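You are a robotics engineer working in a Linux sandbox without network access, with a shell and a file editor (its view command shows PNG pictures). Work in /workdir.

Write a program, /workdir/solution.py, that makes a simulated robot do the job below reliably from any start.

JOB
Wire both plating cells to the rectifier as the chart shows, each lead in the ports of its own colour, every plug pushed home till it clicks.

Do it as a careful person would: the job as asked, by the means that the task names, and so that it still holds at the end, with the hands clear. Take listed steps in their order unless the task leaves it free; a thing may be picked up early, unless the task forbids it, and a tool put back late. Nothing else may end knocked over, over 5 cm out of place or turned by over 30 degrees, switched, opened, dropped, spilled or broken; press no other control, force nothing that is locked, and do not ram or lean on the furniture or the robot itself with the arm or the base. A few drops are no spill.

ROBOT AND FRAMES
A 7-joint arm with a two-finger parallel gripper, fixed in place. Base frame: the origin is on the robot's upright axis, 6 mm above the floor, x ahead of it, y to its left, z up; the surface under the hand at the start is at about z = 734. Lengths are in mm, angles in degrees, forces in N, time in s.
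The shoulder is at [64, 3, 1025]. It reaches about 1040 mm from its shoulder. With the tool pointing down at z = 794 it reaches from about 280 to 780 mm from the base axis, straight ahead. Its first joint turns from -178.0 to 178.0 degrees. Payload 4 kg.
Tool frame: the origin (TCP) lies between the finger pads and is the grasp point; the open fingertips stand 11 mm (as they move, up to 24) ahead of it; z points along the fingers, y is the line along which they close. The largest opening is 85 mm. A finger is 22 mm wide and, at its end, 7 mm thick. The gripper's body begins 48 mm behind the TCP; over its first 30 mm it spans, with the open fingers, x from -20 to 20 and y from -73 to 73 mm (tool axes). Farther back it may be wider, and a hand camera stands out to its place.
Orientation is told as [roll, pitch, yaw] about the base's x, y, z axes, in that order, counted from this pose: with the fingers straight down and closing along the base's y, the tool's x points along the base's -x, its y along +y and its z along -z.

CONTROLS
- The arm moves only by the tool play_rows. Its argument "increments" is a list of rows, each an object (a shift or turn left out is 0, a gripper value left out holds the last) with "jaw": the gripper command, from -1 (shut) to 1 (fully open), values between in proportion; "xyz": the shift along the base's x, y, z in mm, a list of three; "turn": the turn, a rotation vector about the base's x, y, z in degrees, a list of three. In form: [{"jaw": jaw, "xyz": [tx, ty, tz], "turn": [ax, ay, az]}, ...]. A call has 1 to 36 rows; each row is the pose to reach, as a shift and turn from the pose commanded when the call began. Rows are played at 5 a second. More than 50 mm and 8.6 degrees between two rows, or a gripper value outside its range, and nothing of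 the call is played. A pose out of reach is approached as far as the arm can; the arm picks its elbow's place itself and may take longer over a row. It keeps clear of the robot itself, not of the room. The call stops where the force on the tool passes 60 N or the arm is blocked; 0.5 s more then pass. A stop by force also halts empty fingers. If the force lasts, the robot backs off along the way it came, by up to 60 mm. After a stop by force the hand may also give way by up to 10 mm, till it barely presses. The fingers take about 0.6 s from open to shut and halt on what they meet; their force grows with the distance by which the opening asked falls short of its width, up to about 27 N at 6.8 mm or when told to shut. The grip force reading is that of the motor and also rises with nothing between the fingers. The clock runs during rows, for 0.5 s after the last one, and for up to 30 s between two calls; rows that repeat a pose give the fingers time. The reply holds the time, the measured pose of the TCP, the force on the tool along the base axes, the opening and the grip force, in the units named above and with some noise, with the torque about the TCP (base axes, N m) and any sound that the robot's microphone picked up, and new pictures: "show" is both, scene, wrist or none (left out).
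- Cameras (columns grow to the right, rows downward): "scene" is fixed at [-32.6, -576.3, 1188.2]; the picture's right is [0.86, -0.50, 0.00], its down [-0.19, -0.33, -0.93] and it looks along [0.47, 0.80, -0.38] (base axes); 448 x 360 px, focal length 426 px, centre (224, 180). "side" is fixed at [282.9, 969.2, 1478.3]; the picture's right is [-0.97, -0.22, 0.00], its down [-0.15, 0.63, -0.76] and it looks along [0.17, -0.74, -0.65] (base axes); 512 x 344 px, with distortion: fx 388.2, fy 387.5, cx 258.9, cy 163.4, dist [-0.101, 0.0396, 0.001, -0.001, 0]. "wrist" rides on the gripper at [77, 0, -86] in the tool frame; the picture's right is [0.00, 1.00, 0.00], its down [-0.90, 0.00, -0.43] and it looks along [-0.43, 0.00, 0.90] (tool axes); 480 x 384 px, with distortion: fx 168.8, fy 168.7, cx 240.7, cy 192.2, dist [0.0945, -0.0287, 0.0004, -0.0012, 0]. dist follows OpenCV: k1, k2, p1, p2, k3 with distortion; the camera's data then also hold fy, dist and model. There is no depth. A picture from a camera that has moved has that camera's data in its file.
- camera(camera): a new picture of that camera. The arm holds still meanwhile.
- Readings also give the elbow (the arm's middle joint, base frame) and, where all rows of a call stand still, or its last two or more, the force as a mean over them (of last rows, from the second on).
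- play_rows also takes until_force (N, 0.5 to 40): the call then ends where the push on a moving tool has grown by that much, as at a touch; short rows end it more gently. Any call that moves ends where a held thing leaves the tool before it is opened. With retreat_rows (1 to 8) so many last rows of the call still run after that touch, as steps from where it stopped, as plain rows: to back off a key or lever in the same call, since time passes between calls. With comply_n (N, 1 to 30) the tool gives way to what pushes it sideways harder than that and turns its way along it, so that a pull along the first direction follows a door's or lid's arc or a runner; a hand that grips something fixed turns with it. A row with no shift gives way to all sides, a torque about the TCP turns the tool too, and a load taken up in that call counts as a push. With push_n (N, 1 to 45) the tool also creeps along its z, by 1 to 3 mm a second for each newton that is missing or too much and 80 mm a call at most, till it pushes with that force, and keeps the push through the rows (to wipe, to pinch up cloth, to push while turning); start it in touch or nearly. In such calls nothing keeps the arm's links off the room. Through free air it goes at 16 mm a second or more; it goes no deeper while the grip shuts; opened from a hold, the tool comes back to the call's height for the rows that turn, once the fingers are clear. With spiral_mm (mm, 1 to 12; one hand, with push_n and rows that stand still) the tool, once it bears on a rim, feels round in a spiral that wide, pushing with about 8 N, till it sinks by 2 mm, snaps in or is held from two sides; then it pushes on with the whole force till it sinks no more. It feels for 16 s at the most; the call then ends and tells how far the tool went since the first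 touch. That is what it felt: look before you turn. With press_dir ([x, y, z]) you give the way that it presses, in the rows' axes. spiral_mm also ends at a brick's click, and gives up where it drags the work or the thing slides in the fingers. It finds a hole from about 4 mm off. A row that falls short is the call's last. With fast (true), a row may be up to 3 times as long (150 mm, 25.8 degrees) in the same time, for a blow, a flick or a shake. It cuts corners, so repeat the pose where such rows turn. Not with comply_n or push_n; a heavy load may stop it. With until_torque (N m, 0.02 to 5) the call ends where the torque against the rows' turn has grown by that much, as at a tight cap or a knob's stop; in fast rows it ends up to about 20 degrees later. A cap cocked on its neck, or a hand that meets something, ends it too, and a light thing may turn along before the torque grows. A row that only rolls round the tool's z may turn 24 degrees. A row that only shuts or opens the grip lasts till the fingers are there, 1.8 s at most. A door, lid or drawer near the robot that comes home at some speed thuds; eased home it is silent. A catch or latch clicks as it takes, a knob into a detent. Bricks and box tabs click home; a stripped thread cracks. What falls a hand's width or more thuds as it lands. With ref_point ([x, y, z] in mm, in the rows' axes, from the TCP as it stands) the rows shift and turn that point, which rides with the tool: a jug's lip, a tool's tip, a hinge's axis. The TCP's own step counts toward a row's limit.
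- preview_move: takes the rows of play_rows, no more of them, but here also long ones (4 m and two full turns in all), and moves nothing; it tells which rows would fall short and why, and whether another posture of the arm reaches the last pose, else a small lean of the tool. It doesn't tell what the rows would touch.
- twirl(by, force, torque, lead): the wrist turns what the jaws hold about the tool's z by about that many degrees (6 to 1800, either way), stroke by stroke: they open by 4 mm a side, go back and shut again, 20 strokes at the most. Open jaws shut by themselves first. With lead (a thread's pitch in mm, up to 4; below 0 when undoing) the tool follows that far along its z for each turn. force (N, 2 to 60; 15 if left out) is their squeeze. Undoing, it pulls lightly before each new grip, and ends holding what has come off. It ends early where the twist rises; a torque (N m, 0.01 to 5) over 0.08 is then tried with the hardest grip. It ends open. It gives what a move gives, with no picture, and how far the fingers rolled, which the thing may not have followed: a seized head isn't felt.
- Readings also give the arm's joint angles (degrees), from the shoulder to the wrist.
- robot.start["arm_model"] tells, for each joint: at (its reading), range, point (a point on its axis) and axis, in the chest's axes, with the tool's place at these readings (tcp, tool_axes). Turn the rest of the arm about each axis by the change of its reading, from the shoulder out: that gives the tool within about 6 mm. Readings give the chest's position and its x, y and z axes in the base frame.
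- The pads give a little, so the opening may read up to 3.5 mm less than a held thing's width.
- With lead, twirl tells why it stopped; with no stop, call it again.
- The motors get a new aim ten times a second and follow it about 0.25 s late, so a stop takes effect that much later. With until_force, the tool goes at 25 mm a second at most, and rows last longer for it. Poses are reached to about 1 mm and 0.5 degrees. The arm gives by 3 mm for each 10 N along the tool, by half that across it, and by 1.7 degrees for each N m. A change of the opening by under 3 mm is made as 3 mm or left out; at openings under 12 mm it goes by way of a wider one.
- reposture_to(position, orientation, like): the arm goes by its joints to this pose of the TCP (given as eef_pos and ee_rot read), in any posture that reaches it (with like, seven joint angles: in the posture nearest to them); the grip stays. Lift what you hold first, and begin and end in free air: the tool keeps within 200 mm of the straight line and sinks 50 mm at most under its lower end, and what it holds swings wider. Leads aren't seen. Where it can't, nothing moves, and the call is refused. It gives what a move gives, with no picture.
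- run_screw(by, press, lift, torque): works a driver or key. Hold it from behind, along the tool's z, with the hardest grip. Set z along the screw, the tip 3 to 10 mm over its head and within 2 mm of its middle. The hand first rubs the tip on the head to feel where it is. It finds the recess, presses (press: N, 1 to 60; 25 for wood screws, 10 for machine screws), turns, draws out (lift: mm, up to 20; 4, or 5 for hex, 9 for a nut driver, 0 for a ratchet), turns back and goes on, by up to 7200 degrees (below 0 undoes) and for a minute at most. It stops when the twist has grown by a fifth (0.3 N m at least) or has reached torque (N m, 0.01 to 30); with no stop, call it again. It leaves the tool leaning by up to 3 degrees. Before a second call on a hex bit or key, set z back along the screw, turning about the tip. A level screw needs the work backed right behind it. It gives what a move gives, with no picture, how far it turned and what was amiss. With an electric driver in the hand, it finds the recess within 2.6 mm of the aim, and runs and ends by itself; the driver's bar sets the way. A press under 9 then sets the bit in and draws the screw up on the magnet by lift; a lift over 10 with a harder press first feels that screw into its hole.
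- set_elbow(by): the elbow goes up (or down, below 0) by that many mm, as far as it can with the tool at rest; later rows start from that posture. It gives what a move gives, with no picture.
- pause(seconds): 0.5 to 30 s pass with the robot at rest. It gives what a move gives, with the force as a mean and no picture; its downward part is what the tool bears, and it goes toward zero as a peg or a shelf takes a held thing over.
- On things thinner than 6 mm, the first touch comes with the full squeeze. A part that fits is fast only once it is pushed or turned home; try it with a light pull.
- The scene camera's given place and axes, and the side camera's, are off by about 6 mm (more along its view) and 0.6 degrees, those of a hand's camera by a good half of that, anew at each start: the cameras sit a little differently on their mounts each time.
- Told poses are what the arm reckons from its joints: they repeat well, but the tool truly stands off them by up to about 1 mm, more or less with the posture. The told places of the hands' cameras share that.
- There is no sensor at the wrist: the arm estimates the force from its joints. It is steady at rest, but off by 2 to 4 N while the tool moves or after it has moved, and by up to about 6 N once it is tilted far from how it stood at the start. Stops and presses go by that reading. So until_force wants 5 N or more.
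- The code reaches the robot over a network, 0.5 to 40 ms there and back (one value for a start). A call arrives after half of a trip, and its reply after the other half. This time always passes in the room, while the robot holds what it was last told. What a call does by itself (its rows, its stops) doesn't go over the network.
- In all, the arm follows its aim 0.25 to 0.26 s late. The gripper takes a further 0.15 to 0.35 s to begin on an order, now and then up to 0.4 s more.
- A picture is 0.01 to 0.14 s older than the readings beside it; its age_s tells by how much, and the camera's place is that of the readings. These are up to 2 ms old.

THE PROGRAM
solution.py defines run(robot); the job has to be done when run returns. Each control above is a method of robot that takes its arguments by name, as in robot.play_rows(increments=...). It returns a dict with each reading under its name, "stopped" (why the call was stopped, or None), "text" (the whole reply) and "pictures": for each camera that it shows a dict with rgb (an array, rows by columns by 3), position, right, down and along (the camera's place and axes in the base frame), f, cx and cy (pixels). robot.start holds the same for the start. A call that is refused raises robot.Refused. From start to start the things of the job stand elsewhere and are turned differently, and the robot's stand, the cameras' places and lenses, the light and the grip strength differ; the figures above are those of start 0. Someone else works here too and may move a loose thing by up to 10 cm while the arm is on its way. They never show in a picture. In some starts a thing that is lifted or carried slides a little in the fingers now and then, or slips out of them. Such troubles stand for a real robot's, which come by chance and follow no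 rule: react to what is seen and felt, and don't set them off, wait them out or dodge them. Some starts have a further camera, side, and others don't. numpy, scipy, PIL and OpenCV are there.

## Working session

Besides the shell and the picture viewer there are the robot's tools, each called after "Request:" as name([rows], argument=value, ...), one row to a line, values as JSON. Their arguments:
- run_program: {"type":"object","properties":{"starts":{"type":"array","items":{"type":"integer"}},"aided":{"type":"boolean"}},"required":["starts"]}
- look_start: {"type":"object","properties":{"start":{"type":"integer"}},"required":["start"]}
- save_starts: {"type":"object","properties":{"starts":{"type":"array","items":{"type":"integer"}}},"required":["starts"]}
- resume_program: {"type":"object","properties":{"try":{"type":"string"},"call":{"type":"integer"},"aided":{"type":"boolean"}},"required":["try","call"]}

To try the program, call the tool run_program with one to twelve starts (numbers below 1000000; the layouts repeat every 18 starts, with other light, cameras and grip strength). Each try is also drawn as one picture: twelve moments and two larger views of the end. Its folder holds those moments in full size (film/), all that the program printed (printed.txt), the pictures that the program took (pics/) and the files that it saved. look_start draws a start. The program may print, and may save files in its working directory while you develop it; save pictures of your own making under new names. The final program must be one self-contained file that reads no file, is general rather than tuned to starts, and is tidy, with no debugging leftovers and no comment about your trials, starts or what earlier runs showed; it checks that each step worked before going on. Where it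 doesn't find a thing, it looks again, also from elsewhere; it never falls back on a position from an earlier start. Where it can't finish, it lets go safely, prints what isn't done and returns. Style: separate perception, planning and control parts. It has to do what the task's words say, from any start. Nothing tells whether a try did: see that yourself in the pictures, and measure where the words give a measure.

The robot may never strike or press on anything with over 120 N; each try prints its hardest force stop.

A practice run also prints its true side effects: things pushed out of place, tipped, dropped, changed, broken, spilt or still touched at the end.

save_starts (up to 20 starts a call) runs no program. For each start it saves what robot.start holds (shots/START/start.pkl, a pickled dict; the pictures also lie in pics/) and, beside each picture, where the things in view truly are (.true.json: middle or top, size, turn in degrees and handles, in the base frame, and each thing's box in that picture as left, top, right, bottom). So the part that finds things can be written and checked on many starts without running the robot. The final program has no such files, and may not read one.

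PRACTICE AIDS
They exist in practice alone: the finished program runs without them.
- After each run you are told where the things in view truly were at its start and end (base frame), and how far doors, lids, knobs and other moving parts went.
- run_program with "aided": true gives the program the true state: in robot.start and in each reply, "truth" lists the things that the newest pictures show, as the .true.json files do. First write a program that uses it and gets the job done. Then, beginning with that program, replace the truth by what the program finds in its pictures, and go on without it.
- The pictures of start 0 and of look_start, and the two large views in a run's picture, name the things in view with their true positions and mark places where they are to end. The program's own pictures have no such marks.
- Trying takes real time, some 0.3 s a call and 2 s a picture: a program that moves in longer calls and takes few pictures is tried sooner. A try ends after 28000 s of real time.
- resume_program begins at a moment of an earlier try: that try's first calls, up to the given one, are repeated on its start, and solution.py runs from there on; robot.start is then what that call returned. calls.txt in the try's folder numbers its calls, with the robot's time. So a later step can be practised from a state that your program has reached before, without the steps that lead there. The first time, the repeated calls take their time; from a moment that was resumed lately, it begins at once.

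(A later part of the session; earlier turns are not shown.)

```bash
cd /workdir && sed -n 1081,1480p solution.py
```

```text
    return bool(np.triu(gaps < CORD_STEP, 8).any() or np.trace(gaps, 1) < 0.7 * CORD_LENGTH)


def self_crowding(plug):
    """How likely a plug's own cord is to be in the way, or to kink because it crosses itself."""
    return 2.5 * float(ramp(gaps_between(plug.place[None], plug.cord[20:]).min(), 45.0, 20.0)) + 0.6 * looped(plug)


def awkwardness(plug, room):
    """How hard it is for the hand to get at a plug where it lies, leaving the cords aside."""
    clearance = 0.0
    for pose in (grip.pose(plug.frame) for grip in GRIPS[:4]):
        if clearance < 16.0 and room.reaches(pose):
            clearance = max(clearance, room.clearance(pose))
    return float(2.5 * ramp(clearance, 16.0, 0.0) + 2.0 * ramp(abs(plug.frame.yaw), 50.0, 180.0) + remoteness(plug))


def remoteness(plug):
    """How near a plug or its cord comes to the bench's edges."""
    return 5.0 * float(ramp(-plug.place[0], 290.0, 370.0) + ramp(abs(plug.place[1]), 480.0, 640.0)
                       + ramp(-plug.cord[:, 0].min(), 430.0, 540.0))


# ---- The order of the plugs ----------------------------------------------------------

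@dataclass(eq=False)
class PlugIn:
    """Take a plug, lead it along a lane and push it into a port."""
    plug: Plug
    port: Port
    lane: float
    result: Plug                   # the same plug, as its lead will lie afterwards
    cost: float = 0.0
    then: list = field(default_factory=list)       # the ways to go on with this lead
    grip: Grip = None
    draw_back: float = 0.0

    def hindrance(self, other):
        """How much another lead is in the way, gets hooked on the way out to a lane, or has its last plug towed off."""
        ends_home = bool(other.port) + bool(other.partner.port)
        cost = crowding(self.plug, other)
        if self.lane and ends_home:
            cost += 2.5 * weaving(self.plug, other)
        if ends_home == 1:
            cost += 1.5 * min(towing(self.plug, self.result, other) / 60.0, 1.0)
        return cost


def plugging(plug, port, lane, room):
    """The step that takes a plug to a port, with the step for the other end if that is loose too."""
    way = by_lane(Pose(plug.place, plug.frame.yaw), Pose(port.seat.origin), lane)
    result, strain = predict(plug, 0, way, port)
    step = PlugIn(plug, port, lane, result, awkwardness(plug, room) + strain - lane / 800.0)
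    if lane and not all(room.reaches(Pose(pose.tcp, pose.yaw, 12.0)) for pose in poses_along(way[1:3], 60.0, 90.0)):
        step.cost += 3.0
    if plug.partner.port:
        step.cost += 0.7 * awkwardness(plug, room)       # it can no longer be drawn out by the other end
    else:
        step.then = [plugging(result.partner, room.bench.mate(port), 0.0, room)]
        step.cost += np.linalg.norm(result.partner.place - plug.partner.place) / 250.0 + self_crowding(result.partner)
        step.cost += LOOP_COST * looped(result)
    return step


def ways_to_wire(leads, room):
    """For each lead, the best few steps to go on with; a loose lead is given the circuit on its own side."""
    bench, ways = room.bench, {lead: [] for lead in leads}
    for lead, plug in ((lead, plug) for lead in leads for plug in lead):
        if plug.partner.port and not plug.port and not bench.mate(plug.partner.port).wired:
            ways[lead] = [plugging(plug, bench.mate(plug.partner.port), 0.0, room)]
    for colour in COLOURS:
        loose = [lead for lead in leads if lead[0].colour == colour and not (lead[0].port or lead[1].port)]
        circuits = [(port, bench.mate(port)) for port in bench.ports
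                    if (port.colour, port.unit) == (colour, "cell") and not (port.wired or bench.mate(port).wired)]
        matchings = [list(zip(a, b)) for a in itertools.permutations(loose) for b in itertools.permutations(circuits)]
        for lead, ports in min(matchings, key=lambda pairs: sum(
                sum(plug.place[1] - port.place[1] for plug, port in zip(*pair)) ** 2 for pair in pairs)):
            steps = [plugging(plug, port, lane, room) for plug, port, lane in itertools.product(lead, ports, LANES)]
            steps.sort(key=lambda step: step.cost + step.then[0].cost)
            ways[lead] = steps[:2] + [next(step for step in steps[2:] if step.plug is not steps[0].plug)]
    return ways


def reason_to_wait(step, leads, room):
    """Cost of taking a step right now: a blocked plug may come free later, or else will only get buried."""
    plug, failures = step.plug, room.bench.attempts_near(step.plug.place)
    cost = 0.25 * failures * (failures + 1) - 0.1 * bool(plug.partner.port)
    if step.grip:
        return cost
    staying = [lead for lead in leads if plug in lead or (lead[0].port and lead[1].port)]
    return cost + (-0.8 if plug.partner.port and not free_grip(plug, staying, room) else 0.6)


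def plan_order(leads, room):
    """The remaining steps, in the order that leaves each plug as free as may be when its turn comes."""
    start = tuple(PlugIn(None, None, 0.0, lead[0], then=steps) for lead, steps in ways_to_wire(leads, room).items())
    plans = [(0.0, start, [])]
    while any(last.then for last in plans[0][1]):
        best = {}
        for cost, state, steps in plans:
            begun = sum(bool(last.port and last.then) for last in state)
            for k, step in ((k, step) for k, last in enumerate(state) for step in last.then):
                others = state[:k] + state[k + 1:]
                total = cost + step.cost + 0.15 * begun + sum(step.hindrance(other.result) for other in others)
                if not steps:
                    step.grip = free_grip(step.plug, leads, room)
                    total += reason_to_wait(step, leads, room)
                after = (*others[:k], step, *others[k:])
                key = tuple(last if last.then else None for last in after)
                if key not in best or total < best[key][0]:
                    best[key] = total, after, [*steps, step]
        plans = list(best.values())
    return plans[0][2]


# ---- Moving a plug into the open -----------------------------------------------------

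@dataclass
class Hold:
    """The fingers on a lead's plug (link 0) or on a link of its cord, which swings round by the skew as they shut."""
    link: int
    grip: Grip
    pose: Pose
    skew: float
    cost: float


@dataclass
class Shift:
    """Take hold of a lead and lay its plug where it can be taken well."""
    plug: Plug
    hold: Hold
    way: list


def holds_at(spot, link, things):
    """All the ways to set the fingers on a spot of a lead."""
    heights, opening = ([0.3], 14.0) if link else ([1.2, 5.0], 22.0)
    for height, lean, skew, side in itertools.product(heights, (0, 12, 25, 38, -12, -25), (0, -25, 25), (0, 180)):
        grip = Grip(lean, 0.0, height, opening + 0.3 * abs(skew))
        facing = Frame(spot.origin, wrap(spot.yaw + side + skew))
        cost = abs(lean) * (1.0 + height) / 300.0 + height / 40.0 + abs(skew) / 40.0 + abs(facing.yaw) / 600.0
        yield Hold(link, grip, grip.pose(facing), skew, cost + 0.3 * intrusion(grip, facing, things))


def holds(plug, link, leads, room):
    """The best hold on a link of the cord, or on each part of the plug, for the hand facing either way."""
    chain, things = chain_of(plug), things_around(plug, link, leads)
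    if link:
        middle, direction = chain[link:link + 2].mean(), chain[link] - chain[link + 1]
        spots = [(Frame(np.array([middle.real, middle.imag, PLUG_HALF_WIDTH]), np.angle(direction, deg=True)),
                  1.5 + link / 8.0)]
    else:
        spots = [(Frame(plug.frame.outward([along, 0.0, 0.0]), plug.frame.yaw), (along / 20.0) ** 2)
                 for along in (0.0, -10.0, 10.0, -18.0, 18.0)]
    for spot, cost in spots:
        options = sorted(holds_at(spot, link, things), key=lambda hold: hold.cost)
        for facing_forward in (True, False):
            hold = next((hold for hold in options if (abs(wrap(hold.pose.yaw - spot.yaw)) < 90.0) == facing_forward
                         and room.admits(hold.pose)), None)
            if hold:
                hold.cost += cost + 1.2 * room.bench.attempts_near(hold.pose.tcp)
                yield hold


def snagging(way, others):
    """How much the fingers would plough through other leads on their way along the bench."""
    track = np.array([pose.tcp for pose in way[0].steps_to(way[-1], 12.0, 360.0)])
    return sum((2.0 if other.port or other.partner.port else 1.0)
               * ramp(gaps_between(track, lead_outline(other)).min(), 22.0, 10.0) for other in others)


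def shifts(plug, hold, leads, room):
    """(cost, shift) for the moves that can be made from a hold; a cord is only pulled, never pushed."""
    start, others = hold.pose, other_leads(plug, leads)
    by_body = hold.link == 0 and abs(plug.frame.inward(start.tcp + 20.0 * start.axes[:, 2])[0]) < 14.0
    lifted = by_body and not crossed(plug, things_around(plug, 0, leads), PLUG_TAIL)
    rise = (CARRY_HEIGHT - PLUG_HALF_WIDTH if lifted else 6.0 if hold.link else 2.0) * UP
    leash = CORD_LENGTH * (1.0 - hold.link / LINKS) - 40.0 if plug.partner.port else np.inf
    turns = (0, -45, 45, -90, 90, -135, 135) if by_body else (0, -45, 45) if hold.link < 4 else (0,)
    dragging = sum(weaving(plug, other) for other in others)
    for distance, heading, turn in itertools.product((45, 85, 130, 185, 250), range(0, 360, 24), turns):
        end = Pose(start.tcp + distance * ahead(heading), start.yaw + turn, start.lean)
        pushed = hold.link and abs(wrap(heading - bearing(start.tcp - plug.tail))) > 55.0
        if not pushed and np.linalg.norm(end.tcp - plug.partner.tail) < leash and room.admits(end):
            way = [start, start.shifted(rise), end.shifted(rise), end.shifted((3.0 if hold.link else 1.0) * UP)]
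            cost = hold.cost + (1.0 + 4.0 * dragging) * distance / 500.0 + abs(turn) / 400.0
            yield cost + (0.0 if lifted else snagging(way, others)), Shift(plug, hold, way)


def outcome(shift):
    """The plug as it will lie after a shift, and the cord's strain."""
    start = shift.way[0]
    return predict(shift.plug, shift.hold.link, [Pose(start.tcp, start.yaw - shift.hold.skew), shift.way[-1]])


def outcome_cost(shift, leads, room, coming):
    """How badly a shift leaves the lead, for itself and for the others; coming are leads as they are going to lie."""
    plug, (result, strain) = shift.plug, outcome(shift)
    others = other_leads(plug, leads)
    loose = [end for other in others for end in (other, other.partner) if not end.port]
    cost = strain + 1.5 * coils(result) + 0.5 * sum(crowding(end, result) - crowding(end, plug) for end in loose)
    cost += 1.5 * (awkwardness(result, room) + self_crowding(result)) + LOOP_COST * (looped(result) > looped(plug))
    cost += 1.5 * sum(crowding(result, other) for other in others + coming)
    if not plug.partner.port:
        cost += remoteness(result.partner) + 0.7 * sum(
            crowding(result.partner, other) - crowding(plug.partner, other) for other in others + coming)
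    elif looped(plug):             # a tangle opens when it is drawn out, and balls up when it is given slack
        cost += 4.0 * ramp(np.linalg.norm(shift.way[-1].tcp - plug.partner.tail), 220.0, 80.0)
    return cost


def plan_shift(plug, links, leads, room, coming, worth):
    """The best shift by one of those links that costs less than it is worth, or None."""
    found = sorted((hold for link in links for hold in holds(plug, link, leads, room)), key=lambda hold: hold.cost)
    usable = filter(None, (list(shifts(plug, hold, leads, room)) for hold in found))
    best = None
    for cost, shift in sorted(itertools.chain(*itertools.islice(usable, 5)), key=lambda option: option[0]):
        if cost >= worth:
            break
        cost += outcome_cost(shift, leads, room, coming)
        if cost < worth and room.clearance_along(shift.way) > 3.0:
            best, worth = shift, cost
    return best


def plan_step(leads, room):
    """What to do next: plug in, or first move a plug that is not free or is about to be covered."""
    order = plan_order(leads, room)
    if not order:
        raise Trouble("no lead was found for the empty ports")
    step, plug = order[0], order[0].plug
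    if not step.grip:
        links = ([0] if plug.score > SURELY_SEEN else []) + [2, 3, 4, 6, 8, 10, 12]
        shift = plan_shift(plug, links, leads, room, [], np.inf)
        if not shift:
            room.bench.attempts.append(plug.place)
            raise Trouble(f"a {plug.colour} plug lies where it cannot be taken")
        return shift
    coming = [each.result for each in (step, *step.then)]
    for other in (end for lead in leads if plug not in lead for end in lead if not end.port):
        risk = min(crowding(other, result) for result in coming)
        if risk > 1.5 and free_grip(other, leads, room):
            shift = plan_shift(other, [0], leads, room, coming[-1:], risk)
            if shift:
                return shift
    step.draw_back = DRAW_BACK * crossed(plug, things_around(plug, 0, leads), 0.0)
    return step


# ======================================================================================
# Control
# ======================================================================================

class Arm:
    """Moves the hand through bench-frame poses and keeps the latest readings."""

    ROWS_PER_CALL = 36

    def __init__(self, robot, bench):
        self.robot, self.bench = robot, bench
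        self.shoulder_in_base = np.add(robot.start["chest position"], robot.start["arm_model"]["point"][1])
        self.clicks = self.pops = 0                  # plugs heard to go home, and to come out
        self._note(robot.start)
        self._aim_at_measured()

    def _note(self, reply):
        self.reply = reply
        heard = str(reply.get("heard"))
        self.clicks += "snap" in heard or "click" in heard
        self.pops += "pop" in heard

    def _measured(self):
        turn = Rotation.from_euler("xyz", self.reply["ee_rot"], degrees=True).as_matrix()
        return np.array(self.reply["eef_pos"], float), turn @ TOOL_DOWN

    def _aim_at_measured(self):
        self.aim = self._measured()

    def _in_base(self, pose):
        return self.bench.frame.outward(pose.tcp), about_z(self.bench.frame.yaw) @ pose.axes

    def _in_bench(self, tcp, axes):
        turn = Rotation.from_matrix(about_z(-self.bench.frame.yaw) @ axes @ TOOL_DOWN)
        _, pitch, yaw = turn.as_euler("xyz", degrees=True)
        return Pose(self.bench.frame.inward(tcp), yaw, -pitch)

    @property
    def pose(self):
        return self._in_bench(*self._measured())

    @property
    def aimed_pose(self):
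        return self._in_bench(*self.aim)

    @property
    def shoulder(self):
        return self.bench.frame.inward(self.shoulder_in_base)

    @property
    def force(self):
        return np.array(self.reply["contact_force"], float) @ about_z(self.bench.frame.yaw)

    @property
    def opening(self):
        return float(self.reply["width"])

    @property
    def joints(self):
        return self.reply["joint angles"]

    @property
    def why_stopped(self):
        return str(self.reply["stopped"] or "out of reach").split(" (")[0].split(";")[0]

    def look(self):
        picture = self.robot.camera(camera="wrist")["pictures"]["wrist"]
        return View(picture, self.bench, self._measured(), self.opening)

    def _rows(self, poses, opening=None):
        rows = []
        for tcp, axes in map(self._in_base, poses):
            turn = Rotation.from_matrix(axes @ self.aim[1].T).as_rotvec(degrees=True)
            rows.append({"xyz": (tcp - self.aim[0]).tolist(), "turn": turn.tolist()})
            if opening is not None:
                rows[-1]["jaw"] = 2.0 * opening / FULL_OPENING - 1.0
        return rows

    def spaced(self, waypoints, step):
        """Poses from the present aim through the waypoints, no more than a step apart."""
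        stops = [self.aimed_pose, *waypoints]
        legs = [(a, b) for a, b in zip(stops, stops[1:])
                if not np.allclose([*a.tcp, a.yaw, a.lean], [*b.tcp, b.yaw, b.lean], atol=0.05)]
        return [pose for a, b in legs for pose in a.steps_to(b, step, 7.0)] or [stops[-1]]

    def play(self, waypoints, step=35.0, opening=None, dwell=0, **options):
        """Go through the waypoints; False if the arm stopped or fell short on the way."""
        poses = self.spaced(waypoints, step) + [waypoints[-1]] * dwell
        for first in range(0, len(poses), self.ROWS_PER_CALL):
            part = poses[first:first + self.ROWS_PER_CALL]
            self._note(self.robot.play_rows(increments=self._rows(part, opening), **options))
            if self.reply["stopped"] or "out of reach" in self.reply["text"]:
                self._aim_at_measured()
                return False
            self.aim = self._in_base(part[-1])
        return True

    def move(self, *waypoints, **options):
        if not self.play(waypoints, **options):
            raise Trouble(f"the arm did not get through: {self.why_stopped}")

    def take_posture(self, pose, like):
        tcp, axes = self._in_base(pose)
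        angles = Rotation.from_matrix(axes @ TOOL_DOWN).as_euler("xyz", degrees=True)
        try:
            self._note(self.robot.reposture_to(position=tcp.tolist(), orientation=angles.tolist(), like=like))
        except self.robot.Refused:
            return False
        self._aim_at_measured()
        return not self.reply["stopped"]


class Hand:
    """Takes plugs and cords, carries them, pushes plugs home and lets go."""

    OPEN, ASTRIDE, ON_CORD = 24.0, 7.0, 2.5                  # openings; a cord is not squeezed flat
    TOUCH, SNAG, PROBE, PUSH = 8.0, 12.0, 17.0, 40.0         # forces
    SEATED = 18.0                  # the push goes on to this force after the click
    YIELD = 0.25                   # mm for each newton of side load on a pin
    BEHIND = Grip(20.0, -37.0, 0.0, 20.0)
    HOME = PIN_TIP - PLUG_HALF_LENGTH
    RIM = -1.5                     # the depth at which a pin meets the face of a port
    SWING, MOST_SLIP = 3.0, 9.0
    SEARCH = ((0, 0), (0, 2), (0, -2), (0, 4), (0, -4), (0, 6), (0, -6), (2, 0), (-2, 0))      # to the left, up

    def __init__(self, arm):
        self.arm = arm
        self.pin = None            # tool-frame place of the held plug's pin tip
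        self.level_lean = None     # the hand's lean at which that plug is level
        self.taken_at = None       # the pose in which it lay on the bench
        self._begin_push()

    @property
    def room(self):
        return Room(self.arm.bench, self.arm.shoulder)

    def travel(self, pose, opening=OPEN):
        self.arm.move(*self.room.way_over(self.arm.aimed_pose, pose), step=48.0, opening=opening)

    def _set_opening(self, opening):
        self.arm.play([self.arm.aimed_pose], opening=opening, dwell=3)

    def _lower(self, pose):
        """Lower the hand to a pose, stopping at a touch; how far it stayed above it."""
        if not self.arm.play([pose], step=5.0, until_force=self.TOUCH):
            self.arm.play([pose.at_height(self.arm.pose.tcp[2] + 0.5)])
        return self.arm.pose.tcp[2] - pose.tcp[2]

    def _grasp(self, pose, opening):
        self.arm.move(pose.shifted(45.0 * UP))
```

```bash
cd /workdir && sed -n 1481,1861p solution.py
```

```text
        if self._lower(pose) > 4.5:
            raise Trouble("the fingers came down on something")
        self._set_opening(opening)

    def _holds_plug(self):
        """Whether the fingers hold a plug alone: by its sides, or by its edges if a twisted cord has rolled it."""
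        return abs(self.arm.opening - 2 * PLUG_HALF_WIDTH) < 2.0 or abs(self.arm.opening - PLUG_DIAGONAL) < 1.0

    def _check_hold(self):
        if not self._holds_plug():
            raise Trouble(f"the fingers stand {self.arm.opening:.1f} mm apart, which is not a plug's width")

    def _lead_along(self, *waypoints):
        """Move what is held slowly; if the cord catches, give it slack again."""
        track = self.arm.spaced(waypoints, 5.0)
        if not self.arm.play(waypoints, step=5.0, until_force=self.SNAG):
            why = self.arm.why_stopped
            reached = np.argmin([np.linalg.norm(pose.tcp - self.arm.pose.tcp) for pose in track])
            self.arm.play(track[reached::-1][:8], step=5.0)
            raise Trouble(f"the lead could not be moved: {why}")

    def shift(self, step):
        self._grasp(step.way[0], self.ON_CORD if step.hold.link else 0.0)
        if self.arm.opening > 2 * PLUG_HALF_WIDTH and not self._holds_plug():
            raise Trouble("the fingers caught more than one thing")
        self._lead_along(*step.way[1:-1])
        self._lower(step.way[-1])

    def take(self, plug, grip, draw_back):
        self._grasp(grip.pose(plug.frame), 0.0)
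        self._check_hold()
        pose, raised = self.arm.pose, self.arm.opening / 2 - PLUG_HALF_WIDTH
        tip = plug.tilted.outward([PIN_TIP, 0.0, 0.0]) if plug.tilted else plug.frame.outward([PIN_TIP, 0.0, raised])
        self.pin, self.level_lean = (tip - pose.tcp) @ pose.axes * [1, 0, 1], levelling_lean(plug, pose.lean)
        if draw_back:
            self._lead_along(self.arm.aimed_pose.shifted(2.0 * UP - draw_back * ahead(pose.yaw)))
        self.taken_at = Pose(self.arm.pose.tcp, pose.yaw, pose.lean)

    def _with_pin_at(self, port, depth, aside=(0.0, 0.0)):
        pose = Pose(port.place + [depth, *aside], 0.0, self.level_lean)
        return pose.shifted(-pose.axes @ self.pin)

    def _pin_from(self, port):
        pose = self.arm.pose
        return pose.tcp + pose.axes @ self.pin - port.place

    def _carry(self, end, lane=0.0):
        height = CARRY_HEIGHT - (end.axes @ self.pin)[2]
        lifted = self.arm.aimed_pose.at_height(height)
        self._lead_along(lifted, *self.room.way_round(lifted, end.at_height(height), self.pin[None], lane), end)

    def carry_to(self, port, lane):
        self._carry(self._with_pin_at(port, -STAND_OFF), lane)
        self._check_hold()

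    def _advance(self, distance, force):
        self.arm.play([self.arm.aimed_pose.shifted(distance * ahead(0.0))], step=1.5, until_force=force)

    def _begin_push(self):
        self.idle_force, self.clicks_before = self.arm.force, self.arm.clicks

    def _clicked(self):
        return self.arm.clicks > self.clicks_before

    def _ease_off(self):
        self.arm.play([Pose(self.arm.pose.tcp - ahead(0.0), 0.0, self.arm.aimed_pose.lean)], step=3.0)

    def _try_pin(self, port, aside):
        """Advance the pin at that place beside the port's middle."""
        self.arm.move(self._with_pin_at(port, -6.0, aside), step=4.0)
        self.arm.move(self.arm.aimed_pose.shifted([0.0, *(aside - self._pin_from(port)[1:])]))
        self._begin_push()
        self._advance(self.HOME + 4.0, self.PROBE)
        self._ease_off()
        self._check_hold()

    def _pin_is_in(self):
        """Whether the pin is held from both sides, so that the hand cannot swing to the left and right."""
        middle, reached = self.arm.aimed_pose, []
        for side in (1, -1, 0):
            self.arm.play([middle.shifted(side * self.SWING * ahead(90.0))], step=3.0)
            reached.append(self.arm.pose.tcp[1])
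        return np.ptp(reached) < self.SWING

    def find_hole(self, port):
        """Try the pin on the port's middle, then around it; a touch on the rim tells how far the plug has slid."""
        slid = 0.0
        for aside in self.SEARCH:
            self._try_pin(port, aside)
            early = self.RIM - self._pin_from(port)[0]
            if self._clicked() or self._pin_is_in():
                return
            self.pin, slid = self.pin + early * ahead(0.0) @ self.arm.pose.axes, slid + early
            if abs(slid) > self.MOST_SLIP:
                raise Trouble("the plug has slipped too far in the fingers")
        raise Trouble(f"the pin did not find the {port}")

    def _push(self, most):
        """Push on in short steps, yielding sideways, until the force or the way is used up; the hardest force."""
        end, hardest = self.arm.pose.tcp[0] + most, 0.0
        for _ in range(16):
            load = self.arm.force - self.idle_force
            hardest = max(hardest, -load[0])
            if -load[0] > (self.SEATED if self._clicked() else self.PUSH) or self.arm.pose.tcp[0] > end:
                break
            self.arm.play([self.arm.aimed_pose.shifted([3.0, *(self.YIELD * load[1:])])], step=1.5)
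        self._ease_off()
        return hardest

    def press(self, port):
        """Push a plug that sticks in a port by its shoulders, the fingers astride its cord; True at a click."""
        pose = self.BEHIND.pose(port.seat)
        self._set_opening(self.BEHIND.opening)
        self._lead_along(pose.at_height(max(pose.tcp[2], self.arm.pose.tcp[2])), pose)
        self._set_opening(self.ASTRIDE)
        self._begin_push()
        if self._push(self.HOME) < self.TOUCH and not self._clicked():
            port.wired = port.clicked = False
            raise Trouble(f"the fingers met no plug in the {port}")
        return self._clicked()

    def _draw_out(self, port):
        """Take a plug in a port again and pull; True if it came out in the fingers."""
        self._set_opening(self.OPEN)
        self.arm.play([self._with_pin_at(port, self.HOME - 3.0)], step=5.0, until_force=self.TOUCH)
        self._set_opening(0.0)
        self._advance(-self.HOME - STAND_OFF, self.PUSH)
        return self._holds_plug() and self._pin_from(port)[0] < 0.0

    def push_home(self, port):
        """Push the held plug home, by its shoulders if need be; one that does not click is drawn out if it comes."""
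        self._push(self.HOME + 5.0 - self._pin_from(port)[0])
        if not (self._clicked() or self._pin_is_in()):
            raise Trouble(f"the pin slid off the {port}")
        taken_at, self.taken_at, port.wired = self.taken_at, None, True
        port.clicked = self._clicked() or self.press(port)
        if not port.clicked:
            self.taken_at = taken_at
            if self._draw_out(port):
                port.wired = False
                raise Trouble(f"the plug did not click in the {port}")
            self.taken_at = None

    def put_back(self):
        """Lay a plug that is still held where it was taken from, or failing that below the hand."""
        try:
            self._lead_along(self.arm.aimed_pose.shifted(-STAND_OFF * ahead(0.0)))
            self._carry(self.taken_at.shifted(15.0 * UP))
        except Trouble as trouble:
            print(f"Laying the plug down here: {trouble}.")
        self._lower(self.arm.aimed_pose.at_height(self.taken_at.tcp[2] + 1.0))

    def let_go(self):
        """Lay down what is held, open the fingers and lift the hand clear."""
        if self.taken_at and self.arm.opening > CORD_RADIUS:
            self.put_back()
        self.taken_at = None
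        pose = self.arm.aimed_pose
        for opening in (self.OPEN, 2 * self.OPEN) if pose.tcp[2] < 85.0 else ():
            self._set_opening(opening)
            if self.arm.play([pose.at_height(95.0)], step=5.0, until_force=self.SNAG):
                break
            self.arm.play([pose], step=5.0, until_force=self.TOUCH)

    def leave_for(self, pose):
        """Go towards a pose slowly and by feel; False if something holds the hand back."""
        self.arm.play(self.room.way_over(self.arm.aimed_pose, pose), step=5.0, until_force=self.SNAG)
        return not self.arm.reply["stopped"]

    def _work_off(self, left, turn):
        """Go back to give a caught cord slack, turn the hand, work the fingers and draw them out upwards."""
        self.arm.play(self.room.way_over(self.arm.aimed_pose, left), step=5.0)
        low = Pose(left.tcp, left.yaw + turn).at_height(CARRY_HEIGHT)
        if self.room.reaches(low) and self.room.clearance_along([left, low]) > 3.0:
            self.arm.play([low], step=5.0, until_force=self.SNAG)
        for opening in (2 * self.OPEN, self.ASTRIDE, self.OPEN):
            self._set_opening(opening)
        self.leave_for(self.arm.aimed_pose.shifted(2 * LOOK_HEIGHT * UP))

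    def come_away(self, far):
        """Go to a pose farther off than a lead would reach, working off any cord that has caught on a finger."""
        left = self.arm.aimed_pose
        for turn in (0.0, 80.0, -80.0, 160.0, -160.0, 0.0):
            if self.leave_for(far):
                return
            print("Freeing the hand: something holds it back.")
            self._work_off(left, turn)
        raise Trouble("the hand could not be freed")


# ======================================================================================
# The job
# ======================================================================================

class Job:
    """Learns the bench, then looks, plans and acts until every port has its plug."""

    MOST_STEPS, MOST_SETBACKS = 60, 12
    WORK_HEADING = 22.0            # the bench is looked for here first
    PANEL_VIEWS = ((260, 0, 22), (250, 35, 15), (240, -35, 25), (205, 0, 25))      # distance, heading, lean
    SURVEY_SPOTS = ((-70, -380), (-70, -125), (-70, 125), (-70, 380),
                    (-230, 380), (-230, 125), (-230, -125), (-230, -380))
    SURVEY_DISTANCE = 325.0
    VIEW_CHANGES = ((0.0, 1.0), (15.0, 1.25), (-15.0, 0.8))                        # turn, spread
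    REST_HEIGHT = 220.0

    def __init__(self, robot):
        self.bench = Bench(Frame(ROUGH_BENCH_Z * UP))
        self.arm = Arm(robot, self.bench)
        self.hand = Hand(self.arm)

    def _over_shoulder(self, heading, distance, height, lean):
        return Pose(self.arm.shoulder * [1, 1, 0] + distance * ahead(heading) + height * UP, heading, lean)

    def take_work_posture(self):
        """Flip the wrist, so that the hand can turn far to both sides."""
        heading = self.WORK_HEADING
        like = [heading - 40, 40, -80, 90, -130, -80, -40]
        for distance, height, lean in ((390, 340, 10), (470, 300, 35), (480, 260, 45), (420, 260, 35)):
            pose = self._over_shoulder(heading, distance, height, lean)
            if self.arm.take_posture(pose, like) or self.arm.play([pose]) and self.arm.take_posture(pose, like):
                return

    def keep_posture(self):
        """Go back to the work posture if the elbow or the wrist has swung over, or a joint is near its end."""
        _, _, elbow_roll, _, forearm_roll, wrist_bend, hand_roll = self.arm.joints
        if elbow_roll > 0.0 or wrist_bend > -5.0 or max(abs(forearm_roll), abs(hand_roll)) > 172.0:
            self.withdraw()
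            self.arm.play([Pose(self._over_shoulder(self.WORK_HEADING, 420, 340, 0).tcp, self.arm.aimed_pose.yaw)])
            self.take_work_posture()

    def learn_bench(self):
        """Find the rectifier, the cells and their ports; if that fails, look again from other places."""
        for turn, spread in self.VIEW_CHANGES:
            try:
                self.find_station(turn)
                return self.measure_ports(turn, np.sqrt(spread))
            except Trouble as trouble:
                print(f"Looking again: {trouble}.")
                self.bench.frame, self.bench.mount = Frame(ROUGH_BENCH_Z * UP), np.zeros(6)
        raise Trouble("the ports were not found")

    def find_station(self, turn):
        for side in (0, -25, 25, -55, 55):
            self.arm.move(self._over_shoulder(self.WORK_HEADING + turn + side, 470, 340, 25), opening=FULL_OPENING)
            found = find_rectifier(self.arm.look())
            if found:
                self.bench.frame = Frame(self.bench.frame.outward(found.origin), self.bench.frame.yaw + found.yaw)
                feet = [np.array([*CELL_SEARCH_AT, 0.0]) * [1, side, 1] for side in (1, -1)]
                self.bench.units = [Unit(np.zeros(3), RECTIFIER_PORTS, RECTIFIER_BOXES),
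                                    *[Unit(foot, CELL_PORTS, CELL_BOXES) for foot in feet]]
                return
        raise Trouble("the rectifier was not found")

    def measure_ports(self, turn, scale):
        """Look at each panel from several sides, and fit the ports' places and the hand camera's error."""
        views, sightings = [], []
        for unit in self.bench.units:
            for distance, heading, lean in self.PANEL_VIEWS:
                pose = self.hand.room.viewpoint(unit.foot + PORT_HEIGHT * UP, scale * distance, heading + turn, lean)
                if pose:
                    self.hand.travel(pose, FULL_OPENING)
                    views.append(self.arm.look())
                    known = any(sighting[1] is unit for sighting in sightings)
                    sightings += sight_ports(views[-1], unit, 10 if known else 40)
                if sightings:
                    adjust_bench(self.bench, sightings)
        sightings = [each for view in views for unit in self.bench.units for each in sight_ports(view, unit, 0)]
        if len(sightings) < 30 or adjust_bench(self.bench, sightings, sight_fingertips(views)) > 1.0:
            raise Trouble("the ports could not be measured")
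        self.bench.ports = read_ports(self.bench, sightings)

    def survey(self, setbacks):
        """Look over the bench and find the leads; after a setback, from other places and farther to the sides."""
        heading, spread = self.VIEW_CHANGES[setbacks % len(self.VIEW_CHANGES)]
        spots = np.array(self.SURVEY_SPOTS) * [1.0, spread]
        views = []
        for x, y in np.roll(spots, -np.linalg.norm(spots - self.arm.pose.tcp[:2], axis=1).argmin(), axis=0):
            pose = self.hand.room.viewpoint([x, y, 0.0], self.SURVEY_DISTANCE, heading, 0.0)
            if pose:
                self.hand.travel(pose)
                views.append(self.arm.look())
        lead_map = LeadMap(views)
        for port in self.bench.ports:
            if port.wired and looks_empty(lead_map, port):
                print(f"There is no plug in the {port} any more.")
                port.wired = port.clicked = False
        return [lead for colour in COLOURS for lead in find_leads(lead_map, colour, self.bench)]

    def approach(self, plug, pose, opening, check):
        """Go over a grip and, if asked, check from there that the plug still lies where it was seen."""
        self.hand.travel(pose.shifted(LOOK_HEIGHT * UP), opening)
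        if check:
            seen = fit_plug([lead_evidence(self.arm.look())], plug.colour, plug.frame)
            if seen.score < 0.2 or (np.abs(plug.frame.inward(seen.place)[:2]) > [18.0, 6.0]).any():
                raise Trouble(f"the {plug.colour} plug is no longer where it was seen")

    def carry_out(self, step):
        if isinstance(step, Shift):
            self.bench.attempts.append(step.way[0].tcp)
            self.approach(step.plug, step.way[0], step.hold.grip.opening, check=False)
            self.hand.shift(step)
        else:
            first_attempt = not self.bench.attempts_near(step.plug.place)
            self.bench.attempts.append(step.plug.place)
            self.approach(step.plug, step.grip.pose(step.plug.frame), step.grip.opening, check=first_attempt)
            self.hand.take(step.plug, step.grip, step.draw_back)
            self.hand.carry_to(step.port, step.lane)
            self.hand.find_hole(step.port)
            self.hand.push_home(step.port)
            self.bench.attempts.pop()

    def _all_wired(self):
        return all(port.wired for port in self.bench.ports)

    def _clicks_missing(self):
        return self.arm.clicks - self.arm.pops < sum(port.wired for port in self.bench.ports)

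    def press_loose_plugs(self):
        """If a plug was heard to come out but all still sit in their ports, press them until it clicks again."""
        for port in sorted(self.bench.ports, key=lambda port: port.clicked):
            if port.wired and self._clicks_missing():
                try:
                    self.hand.travel(Hand.BEHIND.pose(port.seat).shifted(35.0 * UP))
                    port.clicked |= self.hand.press(port)
                except Trouble as trouble:
                    print(f"Pressing at the {port} did not work: {trouble}.")
                self.hand.let_go()

    def clear_hand(self):
        """Make sure that no cord has caught on the hand before it moves fast again."""
        x, y = max(self.SURVEY_SPOTS, key=lambda spot: abs(spot[1] - self.arm.pose.tcp[1]) - spot[0])
        far = self.hand.room.viewpoint([x, y, 0.0], self.SURVEY_DISTANCE, 0.0, 0.0)
        self.hand.come_away(far or self._over_shoulder(self.WORK_HEADING, 420, 340, 0))

    def wire(self):
        setbacks, step = 0, None
        for _ in range(self.MOST_STEPS):
            try:
                self.keep_posture()
                leads = self.survey(setbacks)
                if self._all_wired():
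                    self.press_loose_plugs()
                    if self._all_wired():
                        return
                else:
                    step = plan_step(leads, self.hand.room)
                    self.carry_out(step)
                setbacks = 0
            except Trouble as trouble:
                print(f"Trying again: {trouble}.")
                setbacks += 1
            self.hand.let_go()
            if setbacks or isinstance(step, Shift):
                self.clear_hand()
            if setbacks > self.MOST_SETBACKS:
                raise Trouble("too many steps in a row failed")

    def withdraw(self):
        self.hand.let_go()
        pose = self.arm.aimed_pose
        self.hand.leave_for(pose.at_height(max(pose.tcp[2], self.REST_HEIGHT)))

    def report(self):
        undone = [f"the {port} " + ("holds a plug that did not click" if port.wired else "is empty")
                  for port in self.bench.ports if not port.clicked] if self.bench.ports else ["no plug was put in"]
        if not undone and self._clicks_missing():
            undone = ["a plug was heard to come loose and did not click again"]
        print(f"Not done: {'; '.join(undone)}." if undone else "Both cells are wired, and every plug clicked home.")


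def run(robot):
    job = Job(robot)
    try:
        job.take_work_posture()
        job.learn_bench()
        job.wire()
    except (Trouble, robot.Refused) as trouble:
        print(f"Stopped: {trouble}.")
    job.withdraw()
    job.report()
```

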